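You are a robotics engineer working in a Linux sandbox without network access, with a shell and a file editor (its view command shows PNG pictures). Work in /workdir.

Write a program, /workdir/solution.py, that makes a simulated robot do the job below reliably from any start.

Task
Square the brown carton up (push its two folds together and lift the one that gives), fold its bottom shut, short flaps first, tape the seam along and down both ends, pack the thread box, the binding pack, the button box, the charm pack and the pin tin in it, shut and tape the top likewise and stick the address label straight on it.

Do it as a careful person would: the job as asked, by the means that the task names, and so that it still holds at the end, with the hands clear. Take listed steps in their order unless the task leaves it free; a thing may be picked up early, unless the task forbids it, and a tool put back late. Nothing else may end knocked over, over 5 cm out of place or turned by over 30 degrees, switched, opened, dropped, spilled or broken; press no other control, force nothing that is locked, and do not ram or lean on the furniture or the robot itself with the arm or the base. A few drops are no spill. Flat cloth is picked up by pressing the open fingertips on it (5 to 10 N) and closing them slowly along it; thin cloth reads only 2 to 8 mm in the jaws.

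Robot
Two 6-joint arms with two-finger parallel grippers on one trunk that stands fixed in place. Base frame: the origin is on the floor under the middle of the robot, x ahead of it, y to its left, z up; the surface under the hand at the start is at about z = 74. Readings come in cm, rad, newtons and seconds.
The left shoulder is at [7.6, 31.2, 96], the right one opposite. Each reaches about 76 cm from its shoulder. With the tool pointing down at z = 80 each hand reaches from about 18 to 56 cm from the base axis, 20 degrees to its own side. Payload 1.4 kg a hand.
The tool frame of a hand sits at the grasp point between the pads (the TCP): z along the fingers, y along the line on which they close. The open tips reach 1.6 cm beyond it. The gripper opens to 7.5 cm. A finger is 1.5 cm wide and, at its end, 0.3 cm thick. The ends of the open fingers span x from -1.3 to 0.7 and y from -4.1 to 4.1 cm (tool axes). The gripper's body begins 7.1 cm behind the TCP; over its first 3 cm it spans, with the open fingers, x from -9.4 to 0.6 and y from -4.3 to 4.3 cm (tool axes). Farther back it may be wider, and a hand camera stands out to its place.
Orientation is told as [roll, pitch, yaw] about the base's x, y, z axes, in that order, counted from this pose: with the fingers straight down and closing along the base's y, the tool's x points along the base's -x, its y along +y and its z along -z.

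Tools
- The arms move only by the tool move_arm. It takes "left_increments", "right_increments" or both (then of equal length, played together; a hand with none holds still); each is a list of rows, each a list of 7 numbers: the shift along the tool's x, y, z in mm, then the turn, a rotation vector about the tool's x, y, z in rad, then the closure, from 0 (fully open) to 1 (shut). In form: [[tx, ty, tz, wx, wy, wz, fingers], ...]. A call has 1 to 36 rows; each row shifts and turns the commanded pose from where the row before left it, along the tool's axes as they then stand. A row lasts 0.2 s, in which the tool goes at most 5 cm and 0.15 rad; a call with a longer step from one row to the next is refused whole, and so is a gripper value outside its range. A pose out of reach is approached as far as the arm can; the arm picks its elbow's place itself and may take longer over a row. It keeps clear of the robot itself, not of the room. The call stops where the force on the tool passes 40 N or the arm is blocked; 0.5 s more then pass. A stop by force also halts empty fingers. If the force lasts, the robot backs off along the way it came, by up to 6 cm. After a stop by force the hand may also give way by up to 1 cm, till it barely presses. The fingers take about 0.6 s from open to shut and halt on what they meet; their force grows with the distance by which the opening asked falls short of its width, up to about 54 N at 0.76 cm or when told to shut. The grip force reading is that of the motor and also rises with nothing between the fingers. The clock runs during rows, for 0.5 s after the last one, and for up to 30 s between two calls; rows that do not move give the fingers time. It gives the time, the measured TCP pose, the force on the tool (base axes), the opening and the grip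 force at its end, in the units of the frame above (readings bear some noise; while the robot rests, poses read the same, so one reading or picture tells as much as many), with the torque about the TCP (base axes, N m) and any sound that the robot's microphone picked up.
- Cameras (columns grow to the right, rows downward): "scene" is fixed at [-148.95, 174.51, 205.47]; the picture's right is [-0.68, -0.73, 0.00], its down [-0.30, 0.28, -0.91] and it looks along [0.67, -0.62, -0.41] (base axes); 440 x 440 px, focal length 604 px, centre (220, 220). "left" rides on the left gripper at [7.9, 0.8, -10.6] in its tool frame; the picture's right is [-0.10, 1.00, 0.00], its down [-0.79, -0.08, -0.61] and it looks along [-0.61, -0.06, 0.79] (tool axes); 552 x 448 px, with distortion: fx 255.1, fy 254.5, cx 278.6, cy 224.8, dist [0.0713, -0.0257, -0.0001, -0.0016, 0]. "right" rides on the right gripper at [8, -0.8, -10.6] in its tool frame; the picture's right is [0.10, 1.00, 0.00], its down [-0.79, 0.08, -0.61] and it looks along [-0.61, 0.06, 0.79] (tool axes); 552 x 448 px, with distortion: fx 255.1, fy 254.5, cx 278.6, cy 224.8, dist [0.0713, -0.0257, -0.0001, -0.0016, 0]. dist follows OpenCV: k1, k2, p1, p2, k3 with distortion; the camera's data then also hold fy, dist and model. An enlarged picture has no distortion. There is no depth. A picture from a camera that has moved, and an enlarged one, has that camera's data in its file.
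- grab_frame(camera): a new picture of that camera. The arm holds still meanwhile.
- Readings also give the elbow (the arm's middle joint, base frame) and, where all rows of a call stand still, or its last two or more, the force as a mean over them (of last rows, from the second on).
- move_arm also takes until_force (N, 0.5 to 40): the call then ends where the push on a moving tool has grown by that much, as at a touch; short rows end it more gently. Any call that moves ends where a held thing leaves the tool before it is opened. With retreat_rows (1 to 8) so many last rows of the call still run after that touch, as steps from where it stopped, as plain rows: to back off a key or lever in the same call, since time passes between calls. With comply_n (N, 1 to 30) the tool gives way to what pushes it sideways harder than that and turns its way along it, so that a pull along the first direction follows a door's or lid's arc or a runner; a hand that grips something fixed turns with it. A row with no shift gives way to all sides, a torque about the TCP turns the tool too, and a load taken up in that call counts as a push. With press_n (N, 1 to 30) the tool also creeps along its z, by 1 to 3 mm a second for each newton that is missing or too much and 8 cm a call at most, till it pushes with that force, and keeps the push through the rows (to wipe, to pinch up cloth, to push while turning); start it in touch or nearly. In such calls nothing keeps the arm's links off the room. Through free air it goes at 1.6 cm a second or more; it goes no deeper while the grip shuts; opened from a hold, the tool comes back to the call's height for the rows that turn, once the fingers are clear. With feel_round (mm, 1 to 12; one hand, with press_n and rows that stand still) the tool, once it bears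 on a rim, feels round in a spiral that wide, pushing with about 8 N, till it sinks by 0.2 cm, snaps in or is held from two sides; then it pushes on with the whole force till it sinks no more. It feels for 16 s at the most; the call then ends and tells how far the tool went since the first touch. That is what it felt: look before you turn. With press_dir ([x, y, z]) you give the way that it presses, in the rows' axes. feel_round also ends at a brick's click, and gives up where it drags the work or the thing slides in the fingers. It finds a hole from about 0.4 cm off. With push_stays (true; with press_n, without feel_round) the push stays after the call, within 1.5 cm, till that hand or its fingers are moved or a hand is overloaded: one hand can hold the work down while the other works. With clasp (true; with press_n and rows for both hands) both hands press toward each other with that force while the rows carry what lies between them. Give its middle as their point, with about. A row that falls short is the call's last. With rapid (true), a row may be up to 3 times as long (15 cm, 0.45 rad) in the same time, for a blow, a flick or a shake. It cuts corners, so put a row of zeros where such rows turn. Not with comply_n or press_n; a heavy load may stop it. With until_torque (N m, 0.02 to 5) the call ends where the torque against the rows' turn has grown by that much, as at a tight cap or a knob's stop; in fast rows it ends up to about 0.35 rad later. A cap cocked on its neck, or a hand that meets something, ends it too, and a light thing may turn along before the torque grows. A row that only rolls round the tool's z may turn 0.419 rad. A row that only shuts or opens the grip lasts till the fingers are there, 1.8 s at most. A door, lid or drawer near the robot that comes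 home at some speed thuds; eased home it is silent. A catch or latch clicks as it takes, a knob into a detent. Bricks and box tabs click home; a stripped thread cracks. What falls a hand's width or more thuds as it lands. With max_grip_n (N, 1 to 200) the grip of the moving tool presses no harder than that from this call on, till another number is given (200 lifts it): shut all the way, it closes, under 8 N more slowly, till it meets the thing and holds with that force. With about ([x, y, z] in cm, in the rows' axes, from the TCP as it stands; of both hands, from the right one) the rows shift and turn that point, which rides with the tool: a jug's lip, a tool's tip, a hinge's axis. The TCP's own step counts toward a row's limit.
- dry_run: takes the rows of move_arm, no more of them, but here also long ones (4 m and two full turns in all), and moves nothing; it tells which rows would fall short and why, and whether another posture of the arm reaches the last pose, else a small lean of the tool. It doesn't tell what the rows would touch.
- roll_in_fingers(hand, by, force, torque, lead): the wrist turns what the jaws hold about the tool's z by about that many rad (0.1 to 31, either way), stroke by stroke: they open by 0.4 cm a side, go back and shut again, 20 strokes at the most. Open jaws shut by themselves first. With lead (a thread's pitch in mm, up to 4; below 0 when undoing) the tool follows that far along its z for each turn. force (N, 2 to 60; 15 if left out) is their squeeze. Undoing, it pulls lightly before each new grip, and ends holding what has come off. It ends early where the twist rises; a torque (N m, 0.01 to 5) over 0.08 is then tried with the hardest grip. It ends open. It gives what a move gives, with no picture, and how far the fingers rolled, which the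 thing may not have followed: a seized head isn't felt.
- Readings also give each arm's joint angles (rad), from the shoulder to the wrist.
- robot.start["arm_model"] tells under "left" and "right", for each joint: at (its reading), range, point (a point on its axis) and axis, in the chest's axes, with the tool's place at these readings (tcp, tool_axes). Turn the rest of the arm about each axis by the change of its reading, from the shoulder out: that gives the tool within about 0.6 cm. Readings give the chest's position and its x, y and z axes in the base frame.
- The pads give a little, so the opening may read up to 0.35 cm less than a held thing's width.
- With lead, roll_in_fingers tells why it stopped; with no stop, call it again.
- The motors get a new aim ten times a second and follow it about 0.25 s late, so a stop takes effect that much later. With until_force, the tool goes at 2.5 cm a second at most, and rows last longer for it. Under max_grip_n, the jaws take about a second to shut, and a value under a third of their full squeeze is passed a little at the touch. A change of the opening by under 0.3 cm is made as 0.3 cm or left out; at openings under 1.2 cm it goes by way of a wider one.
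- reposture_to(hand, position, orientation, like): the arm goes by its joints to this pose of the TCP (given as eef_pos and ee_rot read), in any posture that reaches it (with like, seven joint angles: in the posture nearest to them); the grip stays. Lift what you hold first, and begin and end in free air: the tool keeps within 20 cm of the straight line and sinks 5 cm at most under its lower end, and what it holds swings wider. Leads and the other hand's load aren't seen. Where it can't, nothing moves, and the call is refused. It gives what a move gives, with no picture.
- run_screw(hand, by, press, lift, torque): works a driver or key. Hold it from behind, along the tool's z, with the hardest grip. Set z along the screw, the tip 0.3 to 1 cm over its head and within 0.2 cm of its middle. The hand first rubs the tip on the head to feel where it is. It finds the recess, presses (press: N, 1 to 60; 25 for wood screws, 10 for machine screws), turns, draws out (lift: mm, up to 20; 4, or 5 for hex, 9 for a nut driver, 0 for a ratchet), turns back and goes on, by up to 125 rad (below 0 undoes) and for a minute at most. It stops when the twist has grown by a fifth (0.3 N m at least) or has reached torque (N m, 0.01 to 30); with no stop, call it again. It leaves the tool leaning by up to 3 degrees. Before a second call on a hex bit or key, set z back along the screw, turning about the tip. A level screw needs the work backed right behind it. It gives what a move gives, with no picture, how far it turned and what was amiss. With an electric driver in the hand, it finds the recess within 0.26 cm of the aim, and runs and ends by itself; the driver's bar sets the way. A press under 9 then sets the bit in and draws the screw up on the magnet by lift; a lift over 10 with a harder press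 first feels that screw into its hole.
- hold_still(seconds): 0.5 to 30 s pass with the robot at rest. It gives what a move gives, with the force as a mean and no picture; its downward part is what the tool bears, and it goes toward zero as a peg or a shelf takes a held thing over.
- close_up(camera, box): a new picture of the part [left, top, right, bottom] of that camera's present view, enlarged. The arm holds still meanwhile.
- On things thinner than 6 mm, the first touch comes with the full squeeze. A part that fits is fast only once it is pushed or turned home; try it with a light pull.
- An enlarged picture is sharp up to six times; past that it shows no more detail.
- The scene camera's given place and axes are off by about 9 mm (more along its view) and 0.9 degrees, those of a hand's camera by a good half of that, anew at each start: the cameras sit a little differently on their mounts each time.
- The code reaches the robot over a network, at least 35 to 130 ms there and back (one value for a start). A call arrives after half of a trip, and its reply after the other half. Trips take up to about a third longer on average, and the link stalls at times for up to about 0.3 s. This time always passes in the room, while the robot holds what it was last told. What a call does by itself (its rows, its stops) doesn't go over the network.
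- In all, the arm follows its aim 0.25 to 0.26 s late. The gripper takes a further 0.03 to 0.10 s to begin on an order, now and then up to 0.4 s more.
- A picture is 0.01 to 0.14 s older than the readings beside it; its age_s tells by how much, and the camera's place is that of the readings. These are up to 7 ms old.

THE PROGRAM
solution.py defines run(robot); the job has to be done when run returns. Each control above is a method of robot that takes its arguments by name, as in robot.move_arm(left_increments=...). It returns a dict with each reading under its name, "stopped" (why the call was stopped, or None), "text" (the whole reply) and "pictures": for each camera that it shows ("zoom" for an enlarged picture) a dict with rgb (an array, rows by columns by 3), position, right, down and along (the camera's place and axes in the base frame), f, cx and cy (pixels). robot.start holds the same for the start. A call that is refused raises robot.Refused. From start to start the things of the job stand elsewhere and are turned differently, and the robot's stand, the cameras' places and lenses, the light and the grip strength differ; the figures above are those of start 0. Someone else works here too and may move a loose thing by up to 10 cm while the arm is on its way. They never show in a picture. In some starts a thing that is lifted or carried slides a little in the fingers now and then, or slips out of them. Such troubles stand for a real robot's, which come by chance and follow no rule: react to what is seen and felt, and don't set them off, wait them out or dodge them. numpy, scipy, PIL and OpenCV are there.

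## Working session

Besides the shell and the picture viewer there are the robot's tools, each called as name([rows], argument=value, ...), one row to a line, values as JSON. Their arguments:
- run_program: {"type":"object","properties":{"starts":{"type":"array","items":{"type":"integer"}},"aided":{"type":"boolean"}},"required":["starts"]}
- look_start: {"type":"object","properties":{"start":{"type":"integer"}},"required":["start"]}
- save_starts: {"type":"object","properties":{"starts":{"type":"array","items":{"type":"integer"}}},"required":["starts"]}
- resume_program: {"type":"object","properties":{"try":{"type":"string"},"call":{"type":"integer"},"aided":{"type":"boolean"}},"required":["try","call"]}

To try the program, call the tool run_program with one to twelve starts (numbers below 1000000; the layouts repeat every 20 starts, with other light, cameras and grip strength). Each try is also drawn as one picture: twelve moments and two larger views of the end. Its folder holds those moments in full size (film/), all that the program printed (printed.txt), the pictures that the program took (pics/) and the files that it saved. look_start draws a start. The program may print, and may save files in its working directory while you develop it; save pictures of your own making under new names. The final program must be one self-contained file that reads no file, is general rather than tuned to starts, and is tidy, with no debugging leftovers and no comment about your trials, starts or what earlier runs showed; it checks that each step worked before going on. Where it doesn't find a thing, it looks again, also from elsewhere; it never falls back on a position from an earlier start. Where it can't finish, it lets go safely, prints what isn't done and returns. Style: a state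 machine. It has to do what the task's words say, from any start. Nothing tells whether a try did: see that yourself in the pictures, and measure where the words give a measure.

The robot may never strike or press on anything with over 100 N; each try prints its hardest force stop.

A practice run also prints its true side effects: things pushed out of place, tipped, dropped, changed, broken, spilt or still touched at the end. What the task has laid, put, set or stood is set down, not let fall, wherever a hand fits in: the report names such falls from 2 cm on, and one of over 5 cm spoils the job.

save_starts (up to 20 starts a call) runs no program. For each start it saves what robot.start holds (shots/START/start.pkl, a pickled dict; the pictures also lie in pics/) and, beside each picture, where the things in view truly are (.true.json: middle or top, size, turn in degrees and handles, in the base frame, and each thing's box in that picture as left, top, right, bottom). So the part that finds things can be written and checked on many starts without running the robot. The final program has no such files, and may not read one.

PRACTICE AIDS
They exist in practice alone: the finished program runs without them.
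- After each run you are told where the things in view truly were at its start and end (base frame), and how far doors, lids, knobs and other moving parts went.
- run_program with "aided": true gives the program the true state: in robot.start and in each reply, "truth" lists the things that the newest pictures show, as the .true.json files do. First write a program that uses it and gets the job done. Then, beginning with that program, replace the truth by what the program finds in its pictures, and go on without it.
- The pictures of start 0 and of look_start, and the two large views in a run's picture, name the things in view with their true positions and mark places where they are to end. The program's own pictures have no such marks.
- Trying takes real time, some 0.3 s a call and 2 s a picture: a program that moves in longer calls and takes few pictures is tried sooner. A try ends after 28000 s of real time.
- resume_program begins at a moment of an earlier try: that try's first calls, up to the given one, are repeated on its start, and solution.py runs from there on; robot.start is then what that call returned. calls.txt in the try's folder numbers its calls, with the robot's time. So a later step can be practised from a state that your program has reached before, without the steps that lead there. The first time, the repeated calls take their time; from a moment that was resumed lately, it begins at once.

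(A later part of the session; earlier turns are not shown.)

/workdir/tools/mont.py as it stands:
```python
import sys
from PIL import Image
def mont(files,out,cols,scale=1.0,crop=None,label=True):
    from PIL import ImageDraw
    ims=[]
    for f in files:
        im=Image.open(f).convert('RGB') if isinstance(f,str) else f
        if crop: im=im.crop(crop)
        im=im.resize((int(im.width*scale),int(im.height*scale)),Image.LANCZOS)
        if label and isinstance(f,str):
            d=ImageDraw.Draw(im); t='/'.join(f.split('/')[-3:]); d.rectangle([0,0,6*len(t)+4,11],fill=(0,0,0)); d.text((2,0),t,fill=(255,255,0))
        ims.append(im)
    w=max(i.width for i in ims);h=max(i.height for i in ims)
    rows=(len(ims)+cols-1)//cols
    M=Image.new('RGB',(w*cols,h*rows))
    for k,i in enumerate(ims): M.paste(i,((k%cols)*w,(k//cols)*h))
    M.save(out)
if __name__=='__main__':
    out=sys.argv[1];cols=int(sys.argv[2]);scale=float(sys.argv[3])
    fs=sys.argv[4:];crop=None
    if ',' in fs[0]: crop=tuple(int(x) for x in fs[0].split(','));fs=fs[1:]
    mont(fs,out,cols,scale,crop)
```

View /workdir/v/a.png

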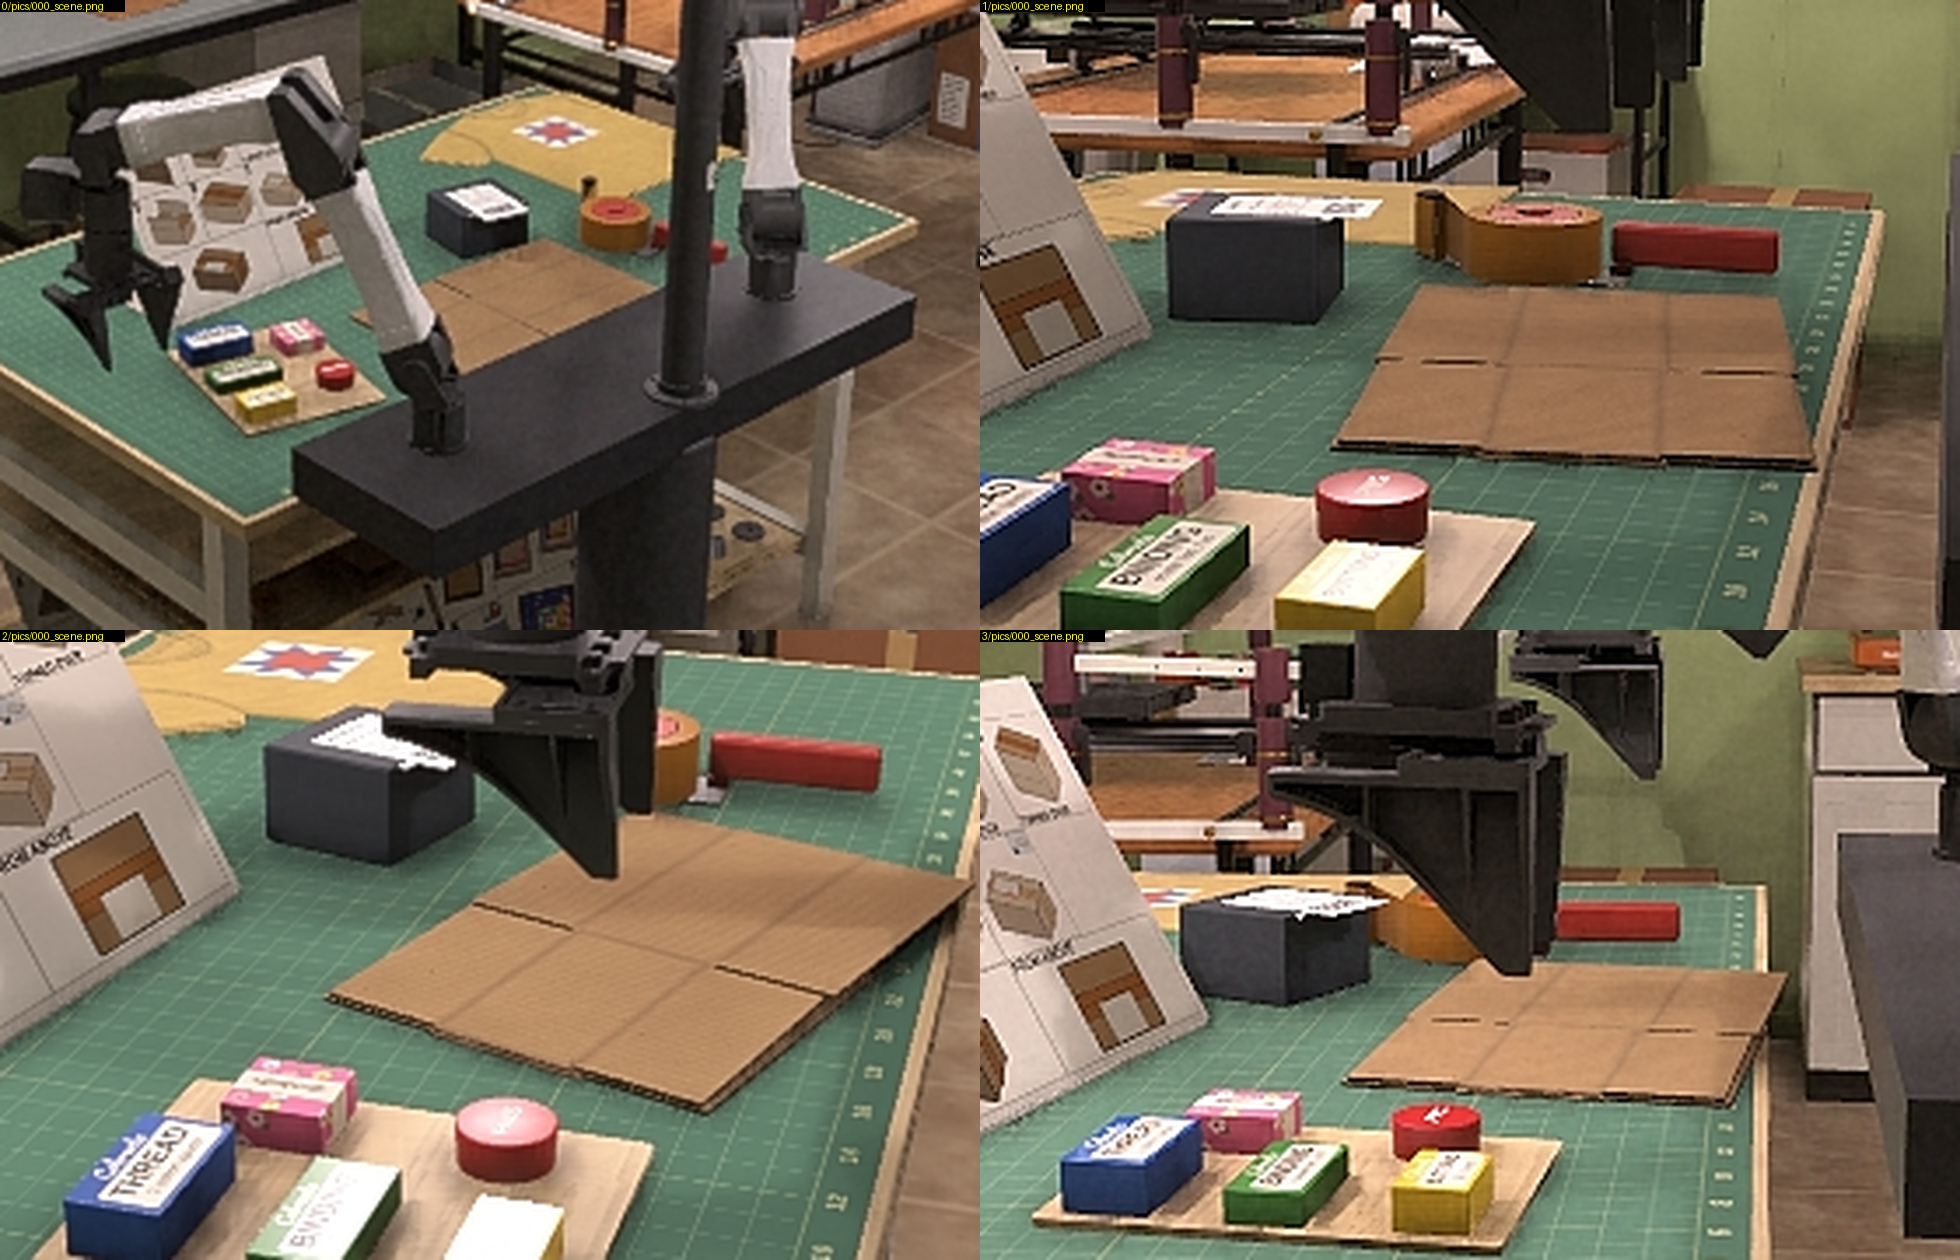

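View /workdir/v/b.png

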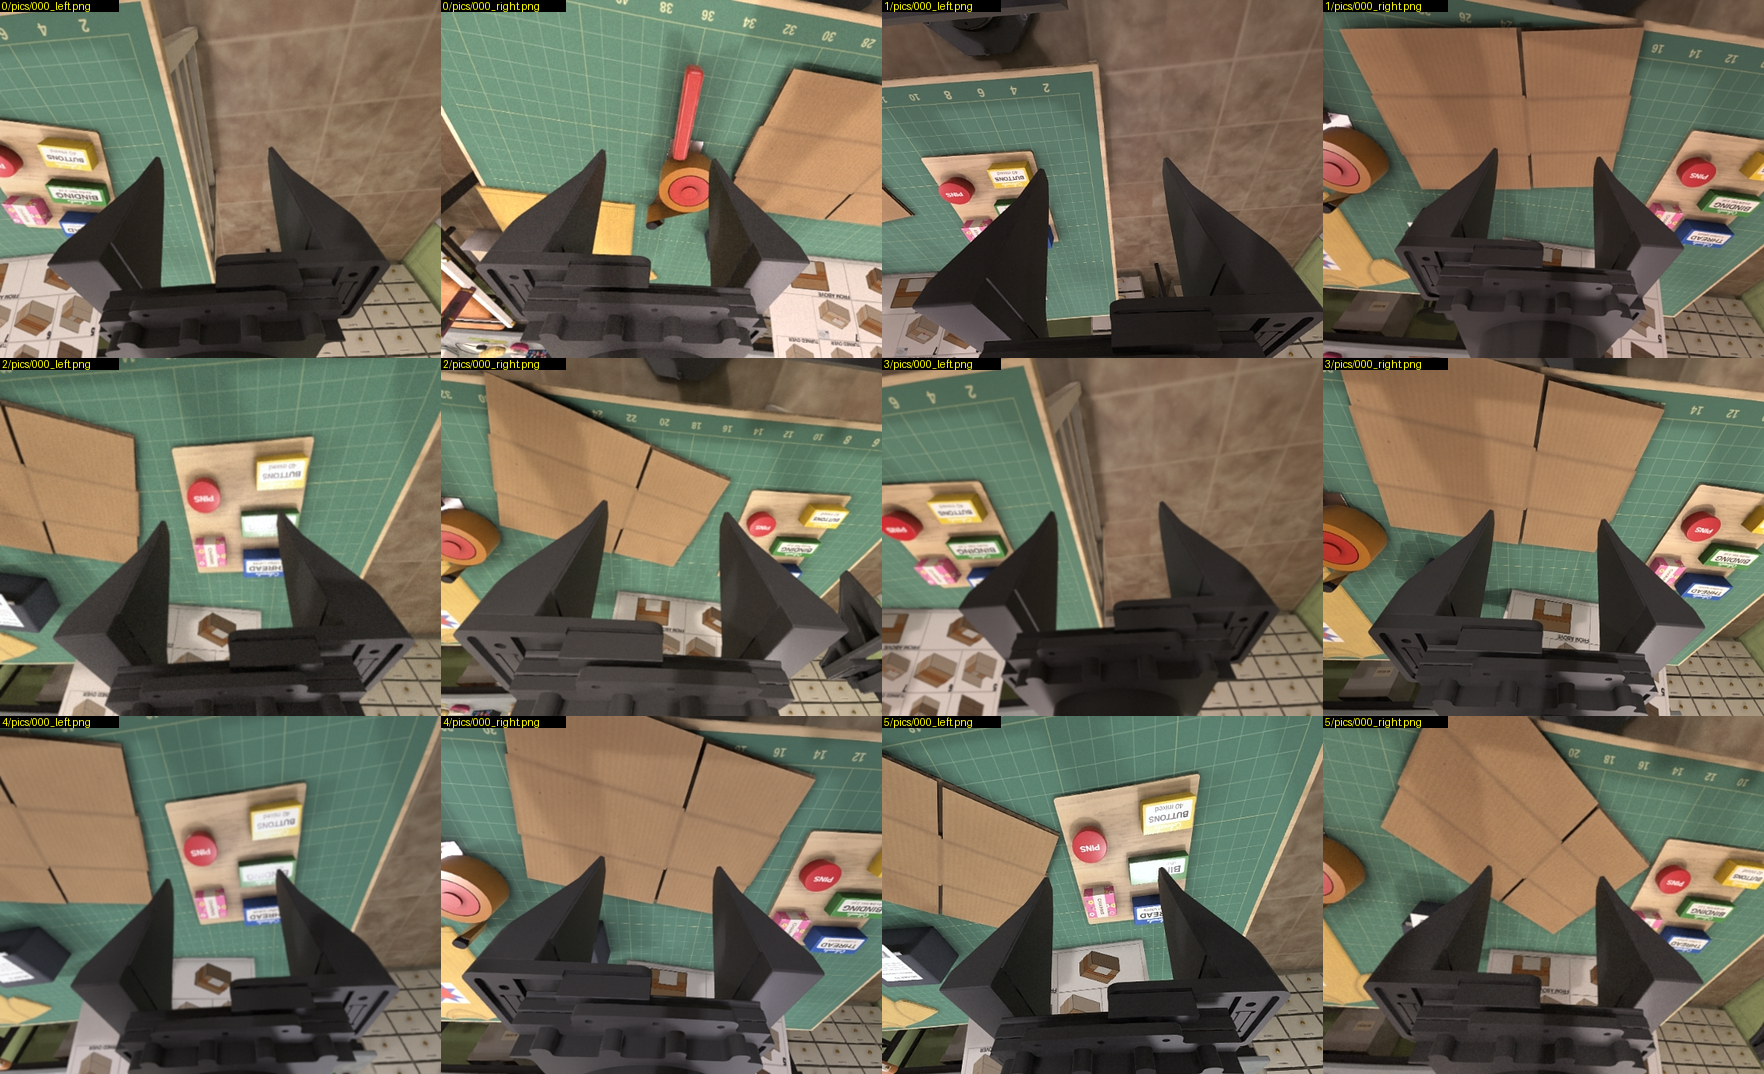

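```bash
cd /workdir; python3 - <<'E'
import json,pickle,numpy as np
np.set_printoptions(precision=2,suppress=True,linewidth=200)
for s in range(20):
    d=pickle.load(open(f'shots/{s}/start.pkl','rb'))
    T={}
    for c in('scene','left','right'):
        for o in json.load(open(f'/workdir/shots/{s}/pics/000_{c}.true.json'))['things']: T[o['name']]=o
    def g(n):
        o=T.get(n)
        return '-' if o is None else f"{o.get('centre',o.get('top'))} {o.get('yaw')}"
    print(s,'L',d['left_eef_pos'],d['left_ee_rot'],'R',d['right_eef_pos'],d['right_ee_rot'],'chest',d['chest position'],'scene',d['pictures']['scene']['position'],d['pictures']['scene']['f'],d['pictures']['scene']['rgb'].shape,'f',d['pictures']['left']['f'],d['pictures']['right']['f'],d['pictures']['left']['rgb'].shape)
    print('    carton',g('brown carton'),'gun',g('red tape gun'),'label',g('address label'),'board',g('order board'), 'thread',g('thread box'))
E
python3 tools/mont.py v/a.png 5 0.85 shots/{0,1,2,3,4,5,6,7,8,9,10,11,12,13,14,15,16,17,18,19}/pics/000_scene.png
```

```text
0 L [32.45, 52.69, 95.65] [0.014, 0.0, 0.002] R [32.91, -52.17, 95.58] [-0.012, 0.0, -0.002] chest [0.0, -0.0, 96.01] scene [-148.95  174.51  205.47] 604.4 (440, 440, 3) f 255.1 255.1 (448, 552, 3)
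    carton - gun [44.8, -47.2, 76.9] 2.0 label [60.0, -30.3, 81.5] -102.0 board [48.4, 20.2, 74.3] -103.0 thread [58.1, 22.6, 76.1] -103.0
1 L [25.82, 46.39, 99.65] [0.014, 0.0, 0.0] R [31.53, -11.16, 95.64] [-0.002, -0.003, 0.0] chest [0.0, 0.0, 95.99] scene [ 17.52  93.5  104.67] 523.3 (440, 440, 3) f 255.1 255.1 (448, 552, 3)
    carton [37.0, -10.2, 74.2] -81.0 gun - label [62.3, -30.8, 81.5] -81.0 board - thread [56.9, 26.5, 76.1] -91.0
2 L [35.1, 17.97, 95.63] [-0.006, 0.003, 0.0] R [25.29, -9.93, 100.68] [-0.005, 0.009, 0.0] chest [0.01, -0.0, 96.01] scene [ 16.3  105.68 128.56] 604.4 (440, 440, 3) f 255.1 255.1 (448, 552, 3)
    carton [41.9, -9.5, 74.2] -107.0 gun - label [62.1, -31.2, 81.5] -104.0 board [47.4, 20.0, 74.3] -89.0 thread [56.3, 24.6, 76.1] -89.0
3 L [32.09, 53.04, 95.62] [0.012, 0.0, 0.001] R [30.7, -12.93, 95.63] [0.004, 0.003, 0.002] chest [0.0, -0.01, 96.0] scene [ 22.56 135.56 110.87] 604.4 (440, 440, 3) f 255.1 255.1 (448, 552, 3)
    carton [36.3, -10.1, 74.2] -96.0 gun - label [59.4, -30.1, 81.5] -114.0 board - thread [57.3, 25.7, 76.1] -94.0
4 L [34.76, 18.74, 95.6] [0.002, 0.004, 0.002] R [30.98, -12.28, 95.64] [0.005, 0.002, 0.0] chest [0.01, -0.0, 95.99] scene [ -2.02 102.15 126.21] 568.8 (440, 440, 3) f 255.1 255.1 (448, 552, 3)
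    carton [37.5, -6.2, 74.2] -102.0 gun - label [58.2, -29.9, 81.5] -87.0 board [47.0, 20.5, 74.3] -90.0 thread [56.0, 25.0, 76.1] -90.0
5 L [35.47, 17.37, 95.62] [0.0, 0.002, 0.002] R [31.42, -11.1, 98.22] [0.003, 0.002, 0.002] chest [-0.02, -0.02, 96.0] scene [  9.16  67.7  116.18] 532.7 (440, 440, 3) f 255.1 255.1 (448, 552, 3)
    carton [43.6, -6.7, 74.2] -124.0 gun - label [57.5, -28.7, 81.5] -94.0 board [47.0, 20.5, 74.3] -90.0 thread [56.0, 25.0, 76.1] -90.0
6 L [25.05, 48.07, 95.51] [0.009, 0.003, 0.0] R [30.47, -13.49, 95.62] [0.002, 0.002, 0.0] chest [0.01, -0.01, 95.99] scene [  -6.63 -108.04  128.76] 604.4 (440, 440, 3) f 255.1 255.1 (448, 552, 3)
    carton [40.9, -4.7, 74.2] -93.0 gun - label [59.5, -32.8, 81.5] -83.0 board - thread [56.0, 25.0, 76.1] -90.0
7 L [32.33, 52.72, 95.64] [0.01, -0.002, 0.0] R [26.32, -45.81, 100.47] [-0.012, -0.003, -0.002] chest [0.02, 0.0, 95.99] scene [ -67.77 -246.37  160.85] 604.4 (440, 440, 3) f 255.1 255.1 (448, 552, 3)
    carton - gun [44.8, -47.3, 76.9] -4.0 label [59.5, -30.1, 81.5] -82.0 board [46.2, 19.3, 74.3] -80.0 thread [54.3, 25.2, 76.1] -80.0
8 L [25.64, 47.34, 95.61] [0.011, 0.002, 0.002] R [30.29, -13.79, 95.66] [-0.002, 0.01, -0.002] chest [0.01, 0.01, 96.01] scene [  7.21 -77.05 115.4 ] 437.4 (440, 440, 3) f 255.1 255.1 (448, 552, 3)
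    carton [40.3, -9.4, 74.2] -90.0 gun - label [59.7, -29.4, 81.5] -99.0 board - thread [55.1, 28.6, 76.1] -83.0
9 L [35.24, 17.89, 95.65] [-0.007, -0.003, 0.0] R [26.93, -45.08, 100.59] [-0.014, 0.0, -0.002] chest [-0.02, 0.0, 95.99] scene [ 30.86  79.36 104.68] 373.4 (440, 440, 3) f 255.1 255.1 (448, 552, 3)
    carton [36.2, -6.3, 74.2] -60.0 gun [42.2, -48.0, 76.9] 0.0 label [61.9, -31.2, 81.5] -86.0 board [47.9, 22.8, 74.3] -90.0 thread [56.9, 27.2, 76.1] -90.0
10 L [32.08, 53.09, 95.72] [0.014, 0.0, 0.0] R [31.2, -12.01, 95.64] [0.009, -0.007, -0.002] chest [0.03, -0.01, 96.0] scene [ -2.17 -69.43 128.17] 423.4 (440, 440, 3) f 255.1 255.1 (448, 552, 3)
    carton - gun - label [59.9, -31.0, 81.5] -90.0 board - thread [56.0, 25.0, 76.1] -90.0
11 L [34.27, 19.72, 95.61] [0.005, 0.0, 0.0] R [25.84, -8.9, 100.34] [-0.005, 0.0, 0.002] chest [0.01, -0.01, 96.0] scene [  2.76 111.11 109.81] 604.4 (440, 440, 3) f 255.1 255.1 (448, 552, 3)
    carton [39.5, -8.5, 74.2] -90.0 gun - label [59.9, -31.0, 81.5] -90.0 board [47.0, 20.5, 74.3] -90.0 thread [56.0, 25.0, 76.1] -90.0
12 L [32.05, 53.03, 95.67] [0.012, 0.0, 0.0] R [31.76, -10.29, 95.62] [-0.002, -0.004, 0.002] chest [0.0, 0.0, 95.98] scene [  -4.7  -111.84  116.79] 604.4 (440, 440, 3) f 255.1 255.1 (448, 552, 3)
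    carton - gun - label [59.9, -31.0, 81.5] -90.0 board - thread [56.0, 25.0, 76.1] -90.0
13 L [25.84, 46.7, 99.51] [0.005, -0.005, 0.0] R [26.53, -45.62, 101.4] [-0.012, -0.002, -0.002] chest [0.01, -0.02, 96.01] scene [  12.62 -120.73  119.97] 604.4 (440, 440, 3) f 255.1 255.1 (448, 552, 3)
    carton [39.5, -8.5, 74.2] -90.0 gun [44.9, -47.0, 76.9] 0.0 label [59.9, -31.0, 81.5] -90.0 board [47.0, 20.5, 74.3] -90.0 thread [56.0, 25.0, 76.1] -90.0
14 L [32.06, 53.17, 95.66] [0.016, 0.002, 0.002] R [31.01, -12.08, 99.08] [0.002, 0.005, 0.002] chest [0.01, -0.0, 96.0] scene [ -16.28 -149.7   122.72] 604.4 (440, 440, 3) f 255.1 255.1 (448, 552, 3)
    carton - gun - label [59.9, -31.0, 81.5] -90.0 board - thread [56.0, 25.0, 76.1] -90.0
15 L [32.07, 53.01, 95.61] [0.012, -0.002, 0.002] R [30.0, -14.59, 100.4] [0.005, 0.0, 0.0] chest [0.01, -0.02, 95.99] scene [ -21.01 -145.32  133.84] 604.4 (440, 440, 3) f 255.1 255.1 (448, 552, 3)
    carton - gun - label [59.9, -31.0, 81.5] -90.0 board - thread [56.0, 25.0, 76.1] -90.0
16 L [35.1, 18.08, 95.64] [0.004, 0.0, -0.002] R [30.87, -12.62, 95.66] [-0.002, 0.0, 0.002] chest [0.01, -0.02, 96.0] scene [  3.73 -80.7  104.83] 508.4 (440, 440, 3) f 255.1 255.1 (448, 552, 3)
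    carton [39.5, -8.5, 74.2] -90.0 gun - label [59.9, -31.0, 81.5] -90.0 board [47.0, 20.5, 74.3] -90.0 thread [56.0, 25.0, 76.1] -90.0
17 L [32.07, 53.1, 95.62] [0.014, 0.002, 0.002] R [31.06, -11.95, 95.57] [0.0, 0.005, 0.002] chest [-0.0, 0.01, 95.99] scene [ -3.07 -68.53 129.1 ] 426.0 (440, 440, 3) f 255.1 255.1 (448, 552, 3)
    carton - gun - label [59.9, -31.0, 81.5] -90.0 board - thread [56.0, 25.0, 76.1] -90.0
18 L [32.1, 53.09, 95.66] [0.012, 0.0, 0.0] R [31.69, -10.32, 97.64] [0.005, 0.002, 0.002] chest [-0.01, -0.01, 96.02] scene [ -8.13 -71.28 114.55] 423.8 (440, 440, 3) f 255.1 255.1 (448, 552, 3)
    carton - gun - label [59.9, -31.0, 81.5] -90.0 board - thread [56.0, 25.0, 76.1] -90.0
19 L [34.32, 19.43, 95.65] [-0.005, 0.002, 0.002] R [25.8, -8.62, 101.86] [0.003, 0.004, 0.0] chest [-0.01, -0.02, 96.0] scene [ 22.52  80.67 103.49] 454.6 (440, 440, 3) f 255.1 255.1 (448, 552, 3)
    carton [39.5, -8.5, 74.2] -90.0 gun - label [59.9, -31.0, 81.5] -90.0 board [47.0, 20.5, 74.3] -90.0 thread [56.0, 25.0, 76.1] -90.0
```

View /workdir/v/a.png

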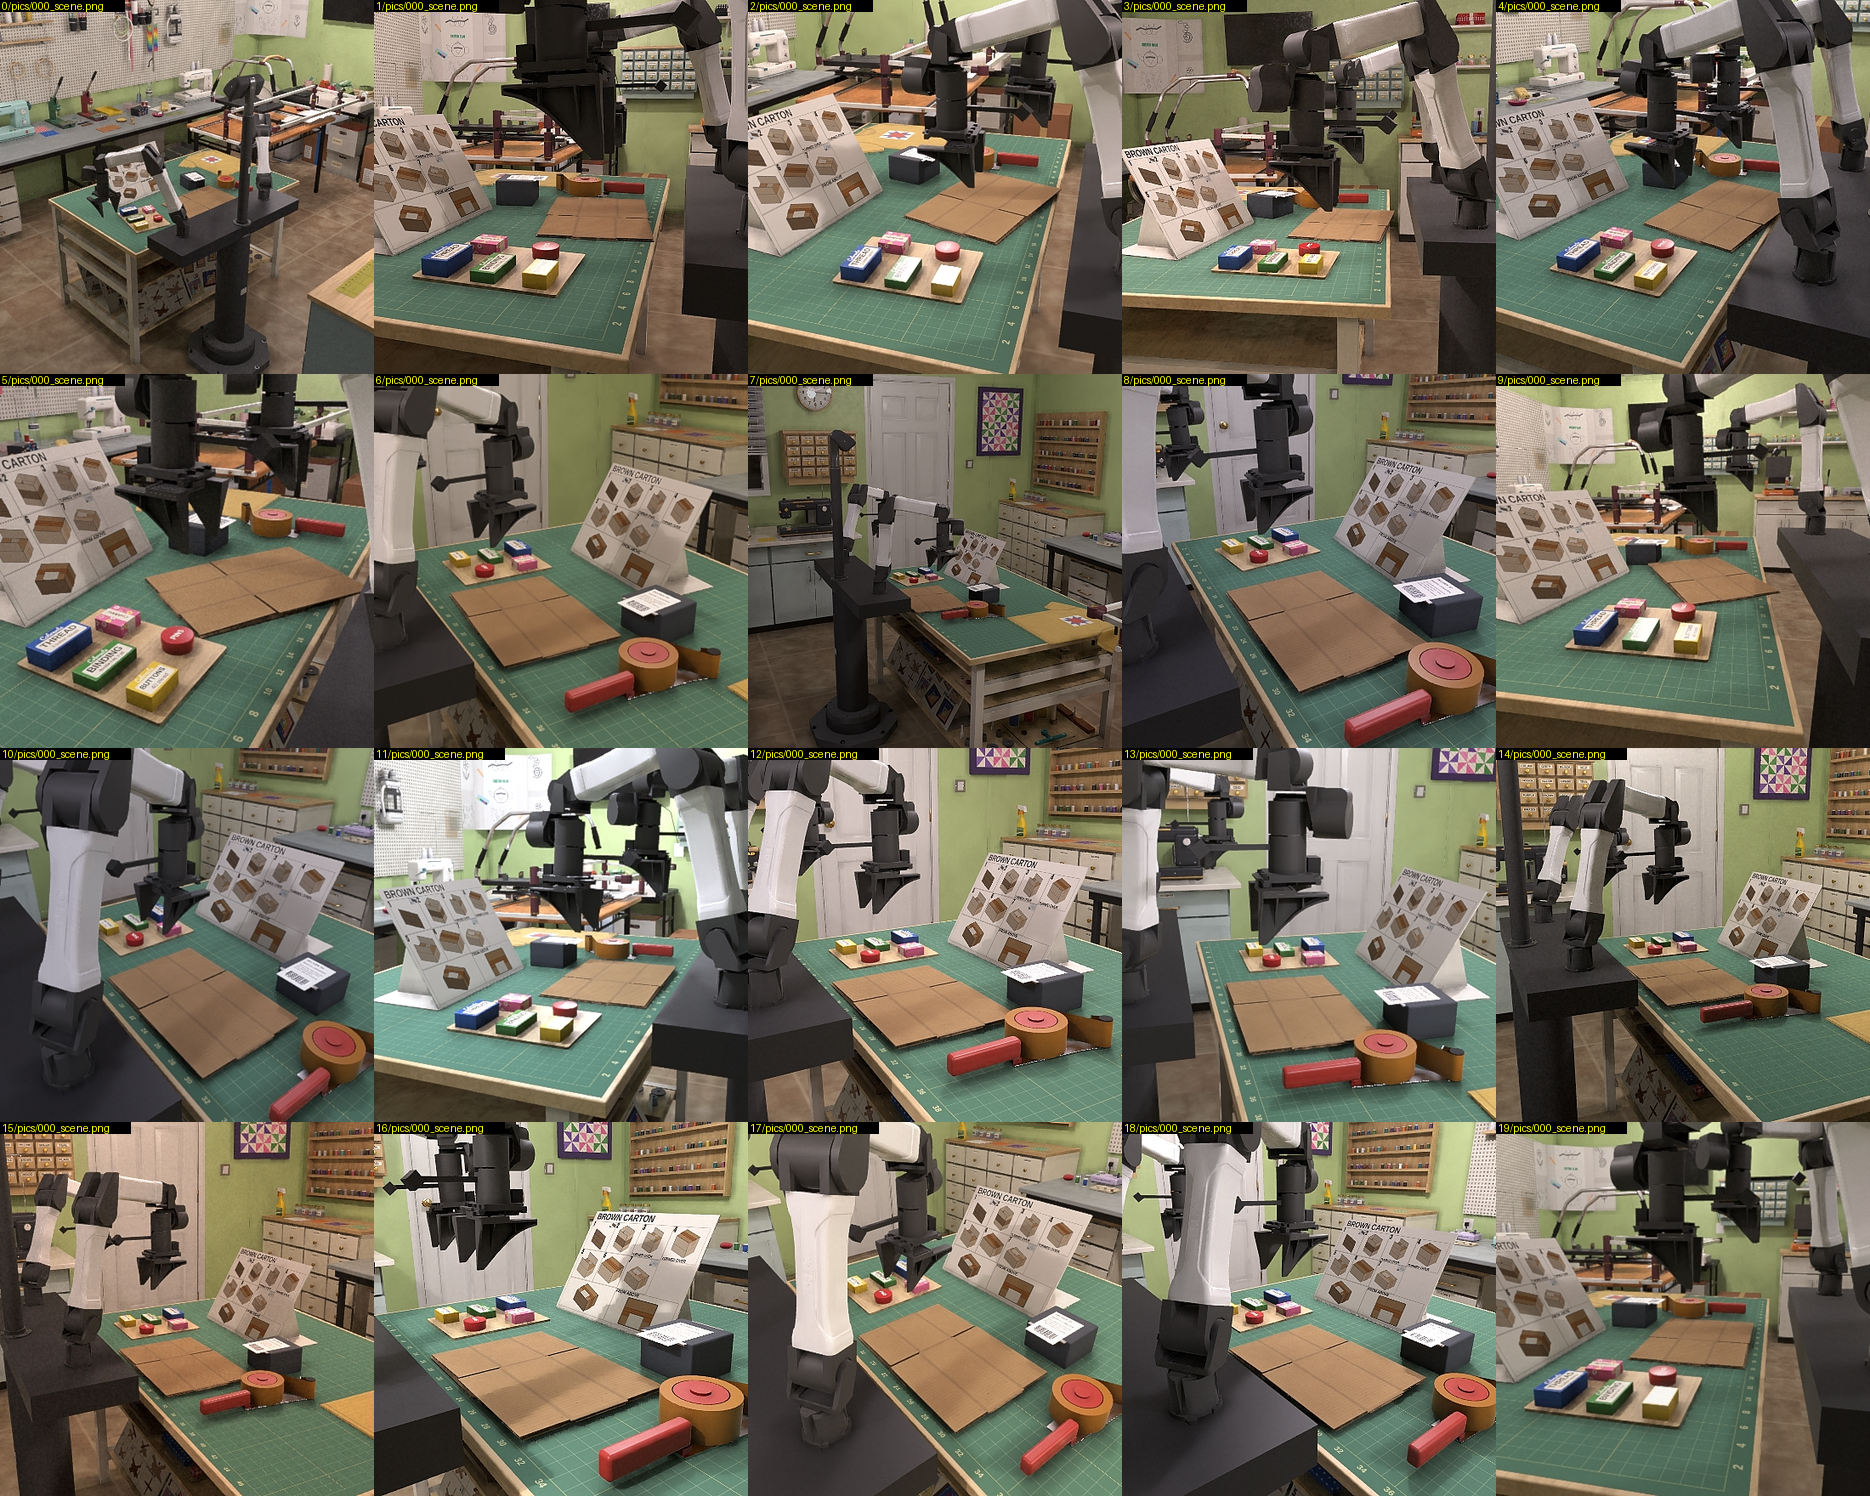

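```bash
cd /workdir; cat > solution.py <<'E'
def run(robot):
    print([m for m in dir(robot) if not m.startswith('_')])
    for box in ([220,100,410,290],[240,105,325,190],[300,115,400,215],[220,160,310,250],[270,180,370,280],[300,220,440,360],[255,290,440,440],[40,0,200,160],[30,210,220,400]):
        r=robot.close_up(camera='scene',box=box)
        print(r['text'], r['pictures']['zoom']['rgb'].shape)
    r=robot.move_arm(left_increments=[[0,0,0,0,0,0,0]])
    print(r['text']); print(r.keys()); print(r['pictures'].keys())
    print(r.get('truth'))
    r=robot.dry_run(left_increments=[[0,0,400,0,0,0,0],[0,0,0,0,1.5,0,0]])
    print(r)
    r=robot.grab_frame(camera='left')
    print(r['text']); print(r.keys())
    print(r.get('truth'))
E
```

```text
(no output)
```

run_program(starts=[16], aided=true)

```text
start 16: the program ran to its end; ended at 2 s after 12 calls; force stops 0; side effects: none; picture: runs/002_start16/film.png
truly, at the start (base frame, cm): brown carton middle [39.5, -8.5, 74.2], turned -90.0 degrees; thread box middle [56.0, 25.0, 76.1], turned -90.0 degrees; brown carton inside top [35.0, -8.5, 82.3], turned -90.0 degrees; binding pack middle [47.0, 25.0, 75.6], turned -90.0 degrees; button box middle [38.0, 26.0, 75.9], turned -90.0 degrees; charm pack middle [53.0, 14.3, 75.8], turned -90.0 degrees; pin tin middle [41.0, 14.5, 75.7], turned -90.0 degrees; address label middle [59.9, -31.0, 81.5], turned -90.0 degrees; brown carton front bottom flap middle [30.4, -8.5, 74.2], turned to 0.0 degrees (shut 90.0, open 0.0); brown carton left bottom flap middle [30.8, -5.0, 74.8], turned to 0.0 degrees (shut 90.0, open 0.0); brown carton left wall middle [39.5, -5.0, 74.8], turned to 2.0 degrees (shut 90.0, open 0.0); brown carton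 back bottom flap middle [30.4, -24.5, 75.1], turned to 0.0 degrees (shut 90.0, open 0.0); order board middle [47.0, 20.5, 74.3], turned -90.0 degrees; brown carton back wall middle [39.5, -24.5, 75.1], turned to 178.0 degrees (shut 90.0, open 0.0); brown carton right bottom flap middle [30.8, -28.0, 74.5], turned to -0.0 degrees (shut 90.0, open 0.0); brown carton right wall middle [39.5, -28.0, 74.5], turned to 2.0 degrees (shut 90.0, open 0.0)
truly, at the end (base frame, cm): brown carton middle [39.5, -8.5, 74.2], turned -90.0 degrees; thread box middle [56.0, 25.0, 76.1], turned -90.0 degrees; brown carton inside top [35.0, -8.5, 82.3], turned -90.0 degrees; binding pack middle [47.0, 25.0, 75.6], turned -90.0 degrees; button box middle [38.0, 26.0, 75.9], turned -90.0 degrees; charm pack middle [53.0, 14.3, 75.8], turned -90.0 degrees; pin tin middle [41.0, 14.5, 75.7], turned -90.0 degrees; address label middle [59.9, -31.0, 81.5], turned -90.0 degrees; brown carton front bottom flap middle [30.4, -8.5, 74.2], turned to 0.0 degrees (shut 90.0, open 0.0); brown carton left bottom flap middle [30.8, -5.0, 74.8], turned to 0.0 degrees (shut 90.0, open 0.0); brown carton left wall middle [39.5, -5.0, 74.8], turned to 2.0 degrees (shut 90.0, open 0.0); brown carton back bottom flap middle [30.4, -24.5, 75.1], turned to 0.0 degrees (shut 90.0, open 0.0); order board middle [47.0, 20.5, 74.3], turned -90.0 degrees; brown carton back wall middle [39.5, -24.5, 75.1], turned to 178.0 degrees (shut 90.0, open 0.0); brown carton right bottom flap middle [30.8, -28.0, 74.5], turned to -0.0 degrees (shut 90.0, open 0.0); brown carton right wall middle [39.5, -28.0, 74.5], turned to 2.0 degrees (shut 90.0, open 0.0)
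truly, parts that move: brown carton front bottom flap turns from 90 (shut) to 0 (open) degrees: 0 at the start, 0 to 0 on the way, 0 at the end; brown carton left bottom flap turns from 90 (shut) to 0 (open) degrees: 0 at the start, 0 to 0 on the way, 0 at the end; brown carton left wall turns from 90 (shut) to 0 (open) degrees: 2 at the start, 2 to 2 on the way, 2 at the end; brown carton back bottom flap turns from 90 (shut) to 0 (open) degrees: 0 at the start, 0 to 0 on the way, 0 at the end; brown carton back wall turns from 90 (shut) to 0 (open) degrees: 178 at the start, 178 to 178 on the way, 178 at the end; brown carton right bottom flap turns from 90 (shut) to 0 (open) degrees: -0 at the start, -0 to -0 on the way, -0 at the end; brown carton right wall turns from 90 (shut) to 0 (open) degrees: 2 at the start, 2 to 2 on the way, 2 at the end
, 'yaw': -90.0, 'tilt': 0, 'foot_top_z': [74.0, 74.3]}, {'name': 'thread box', 'centre': [56.0, 25.0, 76.1], 'size': [9.2, 5.0, 3.1], 'yaw': -90.0, 'tilt': 0, 'foot_top_z': [74.6, 77.7]}, {'name': 'brown carton inside', 'top': [35.0, -8.5, 82.3], 'size': [21.8, 14.8], 'yaw': -90.0}, {'name': 'binding pack', 'centre': [47.0, 25.0, 75.6], 'size': [9.5, 4.5, 2.0], 'yaw': -90.0, 'tilt': 0, 'foot_top_z': [74.6, 76.6]}, {'name': 'button box', 'centre': [38.0, 26.0, 75.9], 'size': [6.8, 4.2, 2.6], 'yaw': -90.0, 'tilt': 0, 'foot_top_z': [74.6, 77.2]}, {'name': 'charm pack', 'centre': [53.0, 14.3, 75.8], 'size': [5.6, 5.6, 2.4], 'yaw': -90.0, 'tilt': 0, 'foot_top_z': [74.6, 77.0]}, {'name': 'pin tin', 'centre': [41.0, 14.5, 75.7], 'size': [5.4, 5.4, 2.3], 'yaw': -90.0, 'tilt': 0, 'foot_top_z': [74.6, 76.9]}, {'name': 'address label', 'centre': [59.9, -31.0, 81.5], 'size': [7.6, 11.4, 0.0], 'yaw': -90.0, 'tilt': 0, 'foot_top_z': [81.4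, 81.6]}, {'name': 'brown carton front bottom flap', 'centre': [30.4, -8.5, 74.2], 'handles': [[27.1, -4.8, 74.2]], 'moves': 'turns', 'axis': [0.0, 1.0, 0.0], 'pivot': [34.4, -8.5, 74.2], 'now': 0.0, 'shut_open': [90.0, 0.0]}, {'name': 'brown carton left bottom flap', 'centre': [30.8, -5.0, 74.8], 'handles': [[27.5, -7.6, 74.9]], 'moves': 'turns', 'axis': [0.0, -1.0, 0.03], 'pivot': [34.8, -5.0, 74.8], 'now': 0.0, 'shut_open': [90.0, 0.0]}, {'name': 'brown carton left wall', 'centre': [39.5, -5.0, 74.8], 'moves': 'turns', 'axis': [-1.0, 0.0, 0.0], 'pivot': [39.5, -13.0, 74.9], 'now': 2.0, 'shut_open': [90.0, 0.0]}, {'name': 'brown carton back bottom flap', 'centre': [30.4, -24.5, 75.1], 'handles': [[27.1, -28.2, 75.1]], 'moves': 'turns', 'axis': [0.0, -1.0, 0.0], 'pivot': [34.4, -24.5, 75.1], 'now': 0.0, 'shut_open': [90.0, 0.0]}, {'name': 'order board', 'centre': [47.0, 20.5, 74.3], 'size': [20.0, 26.0, 0.6], 'yaw': -90.0, 'tilt': 0, 'foot_top_z': [74.0, 74.6]}, {'name': 'brown carton back wall', 'centre': [39.5, -24.5, 75.1], 'moves': 'turns', 'axis': [-1.0, 0.0, 0.0], 'pivot': [39.5, -36.0, 74.9], 'now': 178.0, 'shut_open': [90.0, 0.0]}, {'name': 'brown carton right bottom flap', 'centre': [30.8, -28.0, 74.5], 'handles': [[27.5, -25.4, 74.4]], 'moves': 'turns', 'axis': [0.0, 1.0, -0.03], 'pivot': [34.8, -28.0, 74.5], 'now': -0.0, 'shut_open': [90.0, 0.0]}, {'name': 'brown carton right wall', 'centre': [39.5, -28.0, 74.5], 'moves': 'turns', 'axis': [-1.0, 0.0, 0.0], 'pivot': [39.5, -20.0, 74.3], 'now': 2.0, 'shut_open': [90.0, 0.0]}]
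```

```bash
cd /workdir; ls -R runs/002_start16; cut -c1-1500 runs/002_start16/printed.txt | head -80; cat runs/002_start16/calls.txt; P=runs/002_start16/pics; python3 tools/mont.py v/a.png 3 1.4 $(ls $P/*zoom.png)
```

```text
runs/002_start16:
calls.txt
film
film.png
pics
printed.txt
solution.py

runs/002_start16/film:
00_0s.png
01_0s.png
02_0s.png
03_0s.png
04_0s.png
05_0s.png
06_2s.png
07_2s.png
08_2s.png
09_2s.png
10_2s.png
11_2s.png

runs/002_start16/pics:
000_left.json
000_left.png
000_right.json
000_right.png
000_scene.json
000_scene.png
001_zoom.json
001_zoom.png
002_zoom.json
002_zoom.png
003_zoom.json
003_zoom.png
004_zoom.json
004_zoom.png
005_zoom.json
005_zoom.png
006_zoom.json
006_zoom.png
007_zoom.json
007_zoom.png
008_zoom.json
008_zoom.png
009_zoom.json
009_zoom.png
012_left.json
012_left.png
['Refused', 'start']
2.32 times; it has an f, cx and cy of its own (440, 440, 3)
5.18 times; it has an f, cx and cy of its own (440, 440, 3)
4.40 times; it has an f, cx and cy of its own (440, 440, 3)
4.89 times; it has an f, cx and cy of its own (440, 440, 3)
4.40 times; it has an f, cx and cy of its own (440, 440, 3)
3.14 times; it has an f, cx and cy of its own (440, 440, 3)
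2.38 times; it has an f, cx and cy of its own (440, 440, 3)
2.75 times; it has an f, cx and cy of its own (440, 440, 3)
2.32 times; it has an f, cx and cy of its own (440, 440, 3)
time_s: 1.8
left_eef_pos: [35.1, 18.09, 95.64]
left_ee_rot: [0.004, 0.0, -0.002]
left_wrist_force: [0.7, 0.1, -0.1]
left_mean force: [-0.2, -0.49, 0.0]
left_torque: [0.0, 0.02, 0.02]
left_opening: 7.51
left_grasp_force: 0.1
left_joint angles: [0.342, 0.323, 0.0, 1.543, 1.278, 1.573, 0.34]
left_elbow: [15.81, 26.51, 121.0]
right_eef_pos: [30.88, -12.61, 95.66]
right_ee_rot: [-0.002, 0.0, 0.002]
right_wrist_force: [0.2, 0.0, 0.3]
right_mean force: [0.04, 0.09, 0.21]
right_torque: [-0.02, 0.02, 0.04]
right_opening: 7.51
right_grasp_force: 0.2
right_joint angles: [0.538, 0.265, 0.0, 1.616, 1.262, 1.573, 0.534]
right_elbow: [13.7, -25.41, 121.51]
left joints allow a turn about the tool's z of: [2.443, -1.745]
chest position: [0.01, -0.02, 96.0]
chest axes: [[1.0, 0.0, 0.0], [0.0, 1.0, 0.0], [0.0, 0.0, 1.0]]
dict_keys(['stopped', 'text', 'time_s', 'left_eef_pos', 'left_ee_rot', 'left_wrist_force', 'left_mean force', 'left_torque', 'left_opening', 'left_grasp_force', 'left_joint angles', 'left_elbow', 'right_eef_pos', 'right_ee_rot', 'right_wrist_force', 'right_mean force', 'right_torque', 'right_opening', 'right_grasp_force', 'right_joint angles', 'right_elbow', "left joints allow a turn about the tool's z of", 'chest position', 'chest axes', 'truth', 'pictures'])
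dict_keys([])
[{'name': 'brown carton', 'centre': [39.5, -8.5, 74.2], 'size': [23.0, 10.1, 0.4], 'yaw': -90.0, 'tilt': 0, 'foot_top_z': [74.0, 74.3]}, {'name': 'thread box', 'centre': [56.0, 25.0, 76.1], 'size': [9.2, 5.0, 3.1], 'yaw': -90.0, 'tilt': 0, 'foot_top_z': [74.6, 77.7]}, {'name': 'brown carton inside', 'top': [35.0, -8.5, 82.3], 'size': [21.8, 14.8], 'yaw': -90.0}, {'name': 'binding pack', 'centre': [47.0, 25.0, 75.6], 'size': [9.5, 4.5, 2.0], 'yaw': -90.0, 'tilt': 0, 'foot_top_z': [74.6, 76.6]}, {'name': 'button box', 'centre': [38.0, 26.0, 75.9], 'size': [6.8, 4.2, 2.6], 'yaw': -90.0, 'tilt': 0, 'foot_top_z': [74.6, 77.2]}, {'name': 'charm pack', 'centre': [53.0, 14.3, 75.8], 'size': [5.6, 5.6, 2.4], 'yaw': -90.0, 'tilt': 0, 'foot_top_z': [74.6, 77.0]}, {'name': 'pin tin', 'centre': [41.0, 14.5, 75.7], 'size': [5.4, 5.4, 2.3], 'yaw': -90.0, 'tilt': 0, 'foot_top_z': [74.6, 76.9]}, {'name': 'address label', 'centre': [59.9, -31.0, 81.5], 'size': [7.6, 11.4, 0.0], 'yaw': -90.0, 'tilt': 0, 'foot_top_z': [81.4, 81.6]}, {'name': 'brown carton front bottom flap', 'centre': [30.4, -8.5, 74.2], 'handles': [[27.1, -4.8, 74.2]], 'moves': 'turns', 'axis': [0.0, 1.0, 0.0], 'pivot': [34.4, -8.5, 74.2], 'now': 0.0, 'shut_open': [90.0, 0.0]}, {'name': 'brown carton left bottom flap', 'centre': [30.8, -5.0, 74.8], 'handles': [[27.5, -7.6, 74.9]], 'moves': 'turns', 'axis': [0.0, -1.0, 0.03], 'pivot': [34.8, -5.0, 74.8], 'now': 0.0, 'shut_open': [90.0, 0.0]}, {'name': 'brown carton left wall', '
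{'stopped': None, 'text': 'left hand would fall short: row 2 (row 2: joint 2 at its end (1 is at the shoulder); short by 0.1 cm and 0.873 rad; no clear posture reaches the last pose from here)', 'left hand would fall short': 'row 2 (row 2: joint 2 at its end (1 is at the shoulder); short by 0.1 cm and 0.873 rad; no clear posture reaches the last pose from here)', 'truth': [{'name': 'brown carton', 'centre': [39.5, -8.5, 74.2], 'size': [23.0, 10.1, 0.4], 'yaw': -90.0, 'tilt': 0, 'foot_top_z': [74.0, 74.3]}, {'name': 'thread box', 'centre': [56.0, 25.0, 76.1], 'size': [9.2, 5.0, 3.1], 'yaw': -90.0, 'tilt': 0, 'foot_top_z': [74.6, 77.7]}, {'name': 'brown carton inside', 'top': [35.0, -8.5, 82.3], 'size': [21.8, 14.8], 'yaw': -90.0}, {'name': 'binding pack', 'centre': [47.0, 25.0, 75.6], 'size': [9.5, 4.5, 2.0], 'yaw': -90.0, 'tilt': 0, 'foot_top_z': [74.6, 76.6]}, {'name': 'button box', 'centre': [38.0, 26.0, 75.9], 'size': [6.8, 4.2, 2.6], 'yaw': -90.0, 'tilt': 0, 'foot_top_z': [74.6, 77.2]}, {'name': 'charm pack', 'centre': [53.0, 14.3, 75.8], 'size': [5.6, 5.6, 2.4], 'yaw': -90.0, 'tilt': 0, 'foot_top_z': [74.6, 77.0]}, {'name': 'pin tin', 'centre': [41.0, 14.5, 75.7], 'size': [5.4, 5.4, 2.3], 'yaw': -90.0, 'tilt': 0, 'foot_top_z': [74.6, 76.9]}, {'name': 'address label', 'centre': [59.9, -31.0, 81.5], 'size': [7.6, 11.4, 0.0], 'yaw': -90.0, 'tilt': 0, 'foot_top_z': [81.4, 81.6]}, {'name': 'brown carton front bottom flap', 'centre': [30.4, -8.5, 74.2], 'handles': [[27.1, -4.8
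taken
dict_keys(['stopped', 'text', 'taken', 'truth', 'pictures'])
[{'name': 'brown carton', 'centre': [39.5, -8.5, 74.2], 'size': [23.0, 10.1, 0.4], 'yaw': -90.0, 'tilt': 0, 'foot_top_z': [74.0, 74.3]}, {'name': 'thread box', 'centre': [56.0, 25.0, 76.1], 'size': [9.2, 5.0, 3.1], 'yaw': -90.0, 'tilt': 0, 'foot_top_z': [74.6, 77.7]}, {'name': 'brown carton inside', 'top': [35.0, -8.5, 82.3], 'size': [21.8, 14.8], 'yaw': -90.0}, {'name': 'binding pack', 'centre': [47.0, 25.0, 75.6], 'size': [9.5, 4.5, 2.0], 'yaw': -90.0, 'tilt': 0, 'foot_top_z': [74.6, 76.6]}, {'name': 'button box', 'centre': [38.0, 26.0, 75.9], 'size': [6.8, 4.2, 2.6], 'yaw': -90.0, 'tilt': 0, 'foot_top_z': [74.6, 77.2]}, {'name': 'charm pack', 'centre': [53.0, 14.3, 75.8], 'size': [5.6, 5.6, 2.4], 'yaw': -90.0, 'tilt': 0, 'foot_top_z': [74.6, 77.0]}, {'name': 'pin tin', 'centre': [41.0, 14.5, 75.7], 'size': [5.4, 5.4, 2.3], 'yaw': -90.0, 'tilt': 0, 'foot_top_z': [74.6, 76.9]}, {'name': 'address label', 'centre': [59.9, -31.0, 81.5], 'size': [7.6, 11.4, 0.0], 'yaw': -90.0, 'tilt': 0, 'foot_top_z': [81.4, 81.6]}, {'name': 'brown carton front bottom flap', 'centre': [30.4, -8.5, 74.2], 'handles': [[27.1, -4.8, 74.2]], 'moves': 'turns', 'axis': [0.0, 1.0, 0.0], 'pivot': [34.4, -8.5, 74.2], 'now': 0.0, 'shut_open': [90.0, 0.0]}, {'name': 'brown carton left bottom flap', 'centre': [30.8, -5.0, 74.8], 'handles': [[27.5, -7.6, 74.9]], 'moves': 'turns', 'axis': [0.0, -1.0, 0.03], 'pivot': [34.8, -5.0, 74.8], 'now': 0.0, 'shut_open': [90.0, 0.0]}, {'name': 'brown carton left wall', '
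1 0.1 s close_up
2 0.2 s close_up
3 0.3 s close_up
4 0.4 s close_up
5 0.5 s close_up
6 0.6 s close_up
7 0.7 s close_up
8 0.8 s close_up
9 1.0 s close_up
10 1.8 s move_arm
11 1.9 s dry_run
12 2.0 s grab_frame
```

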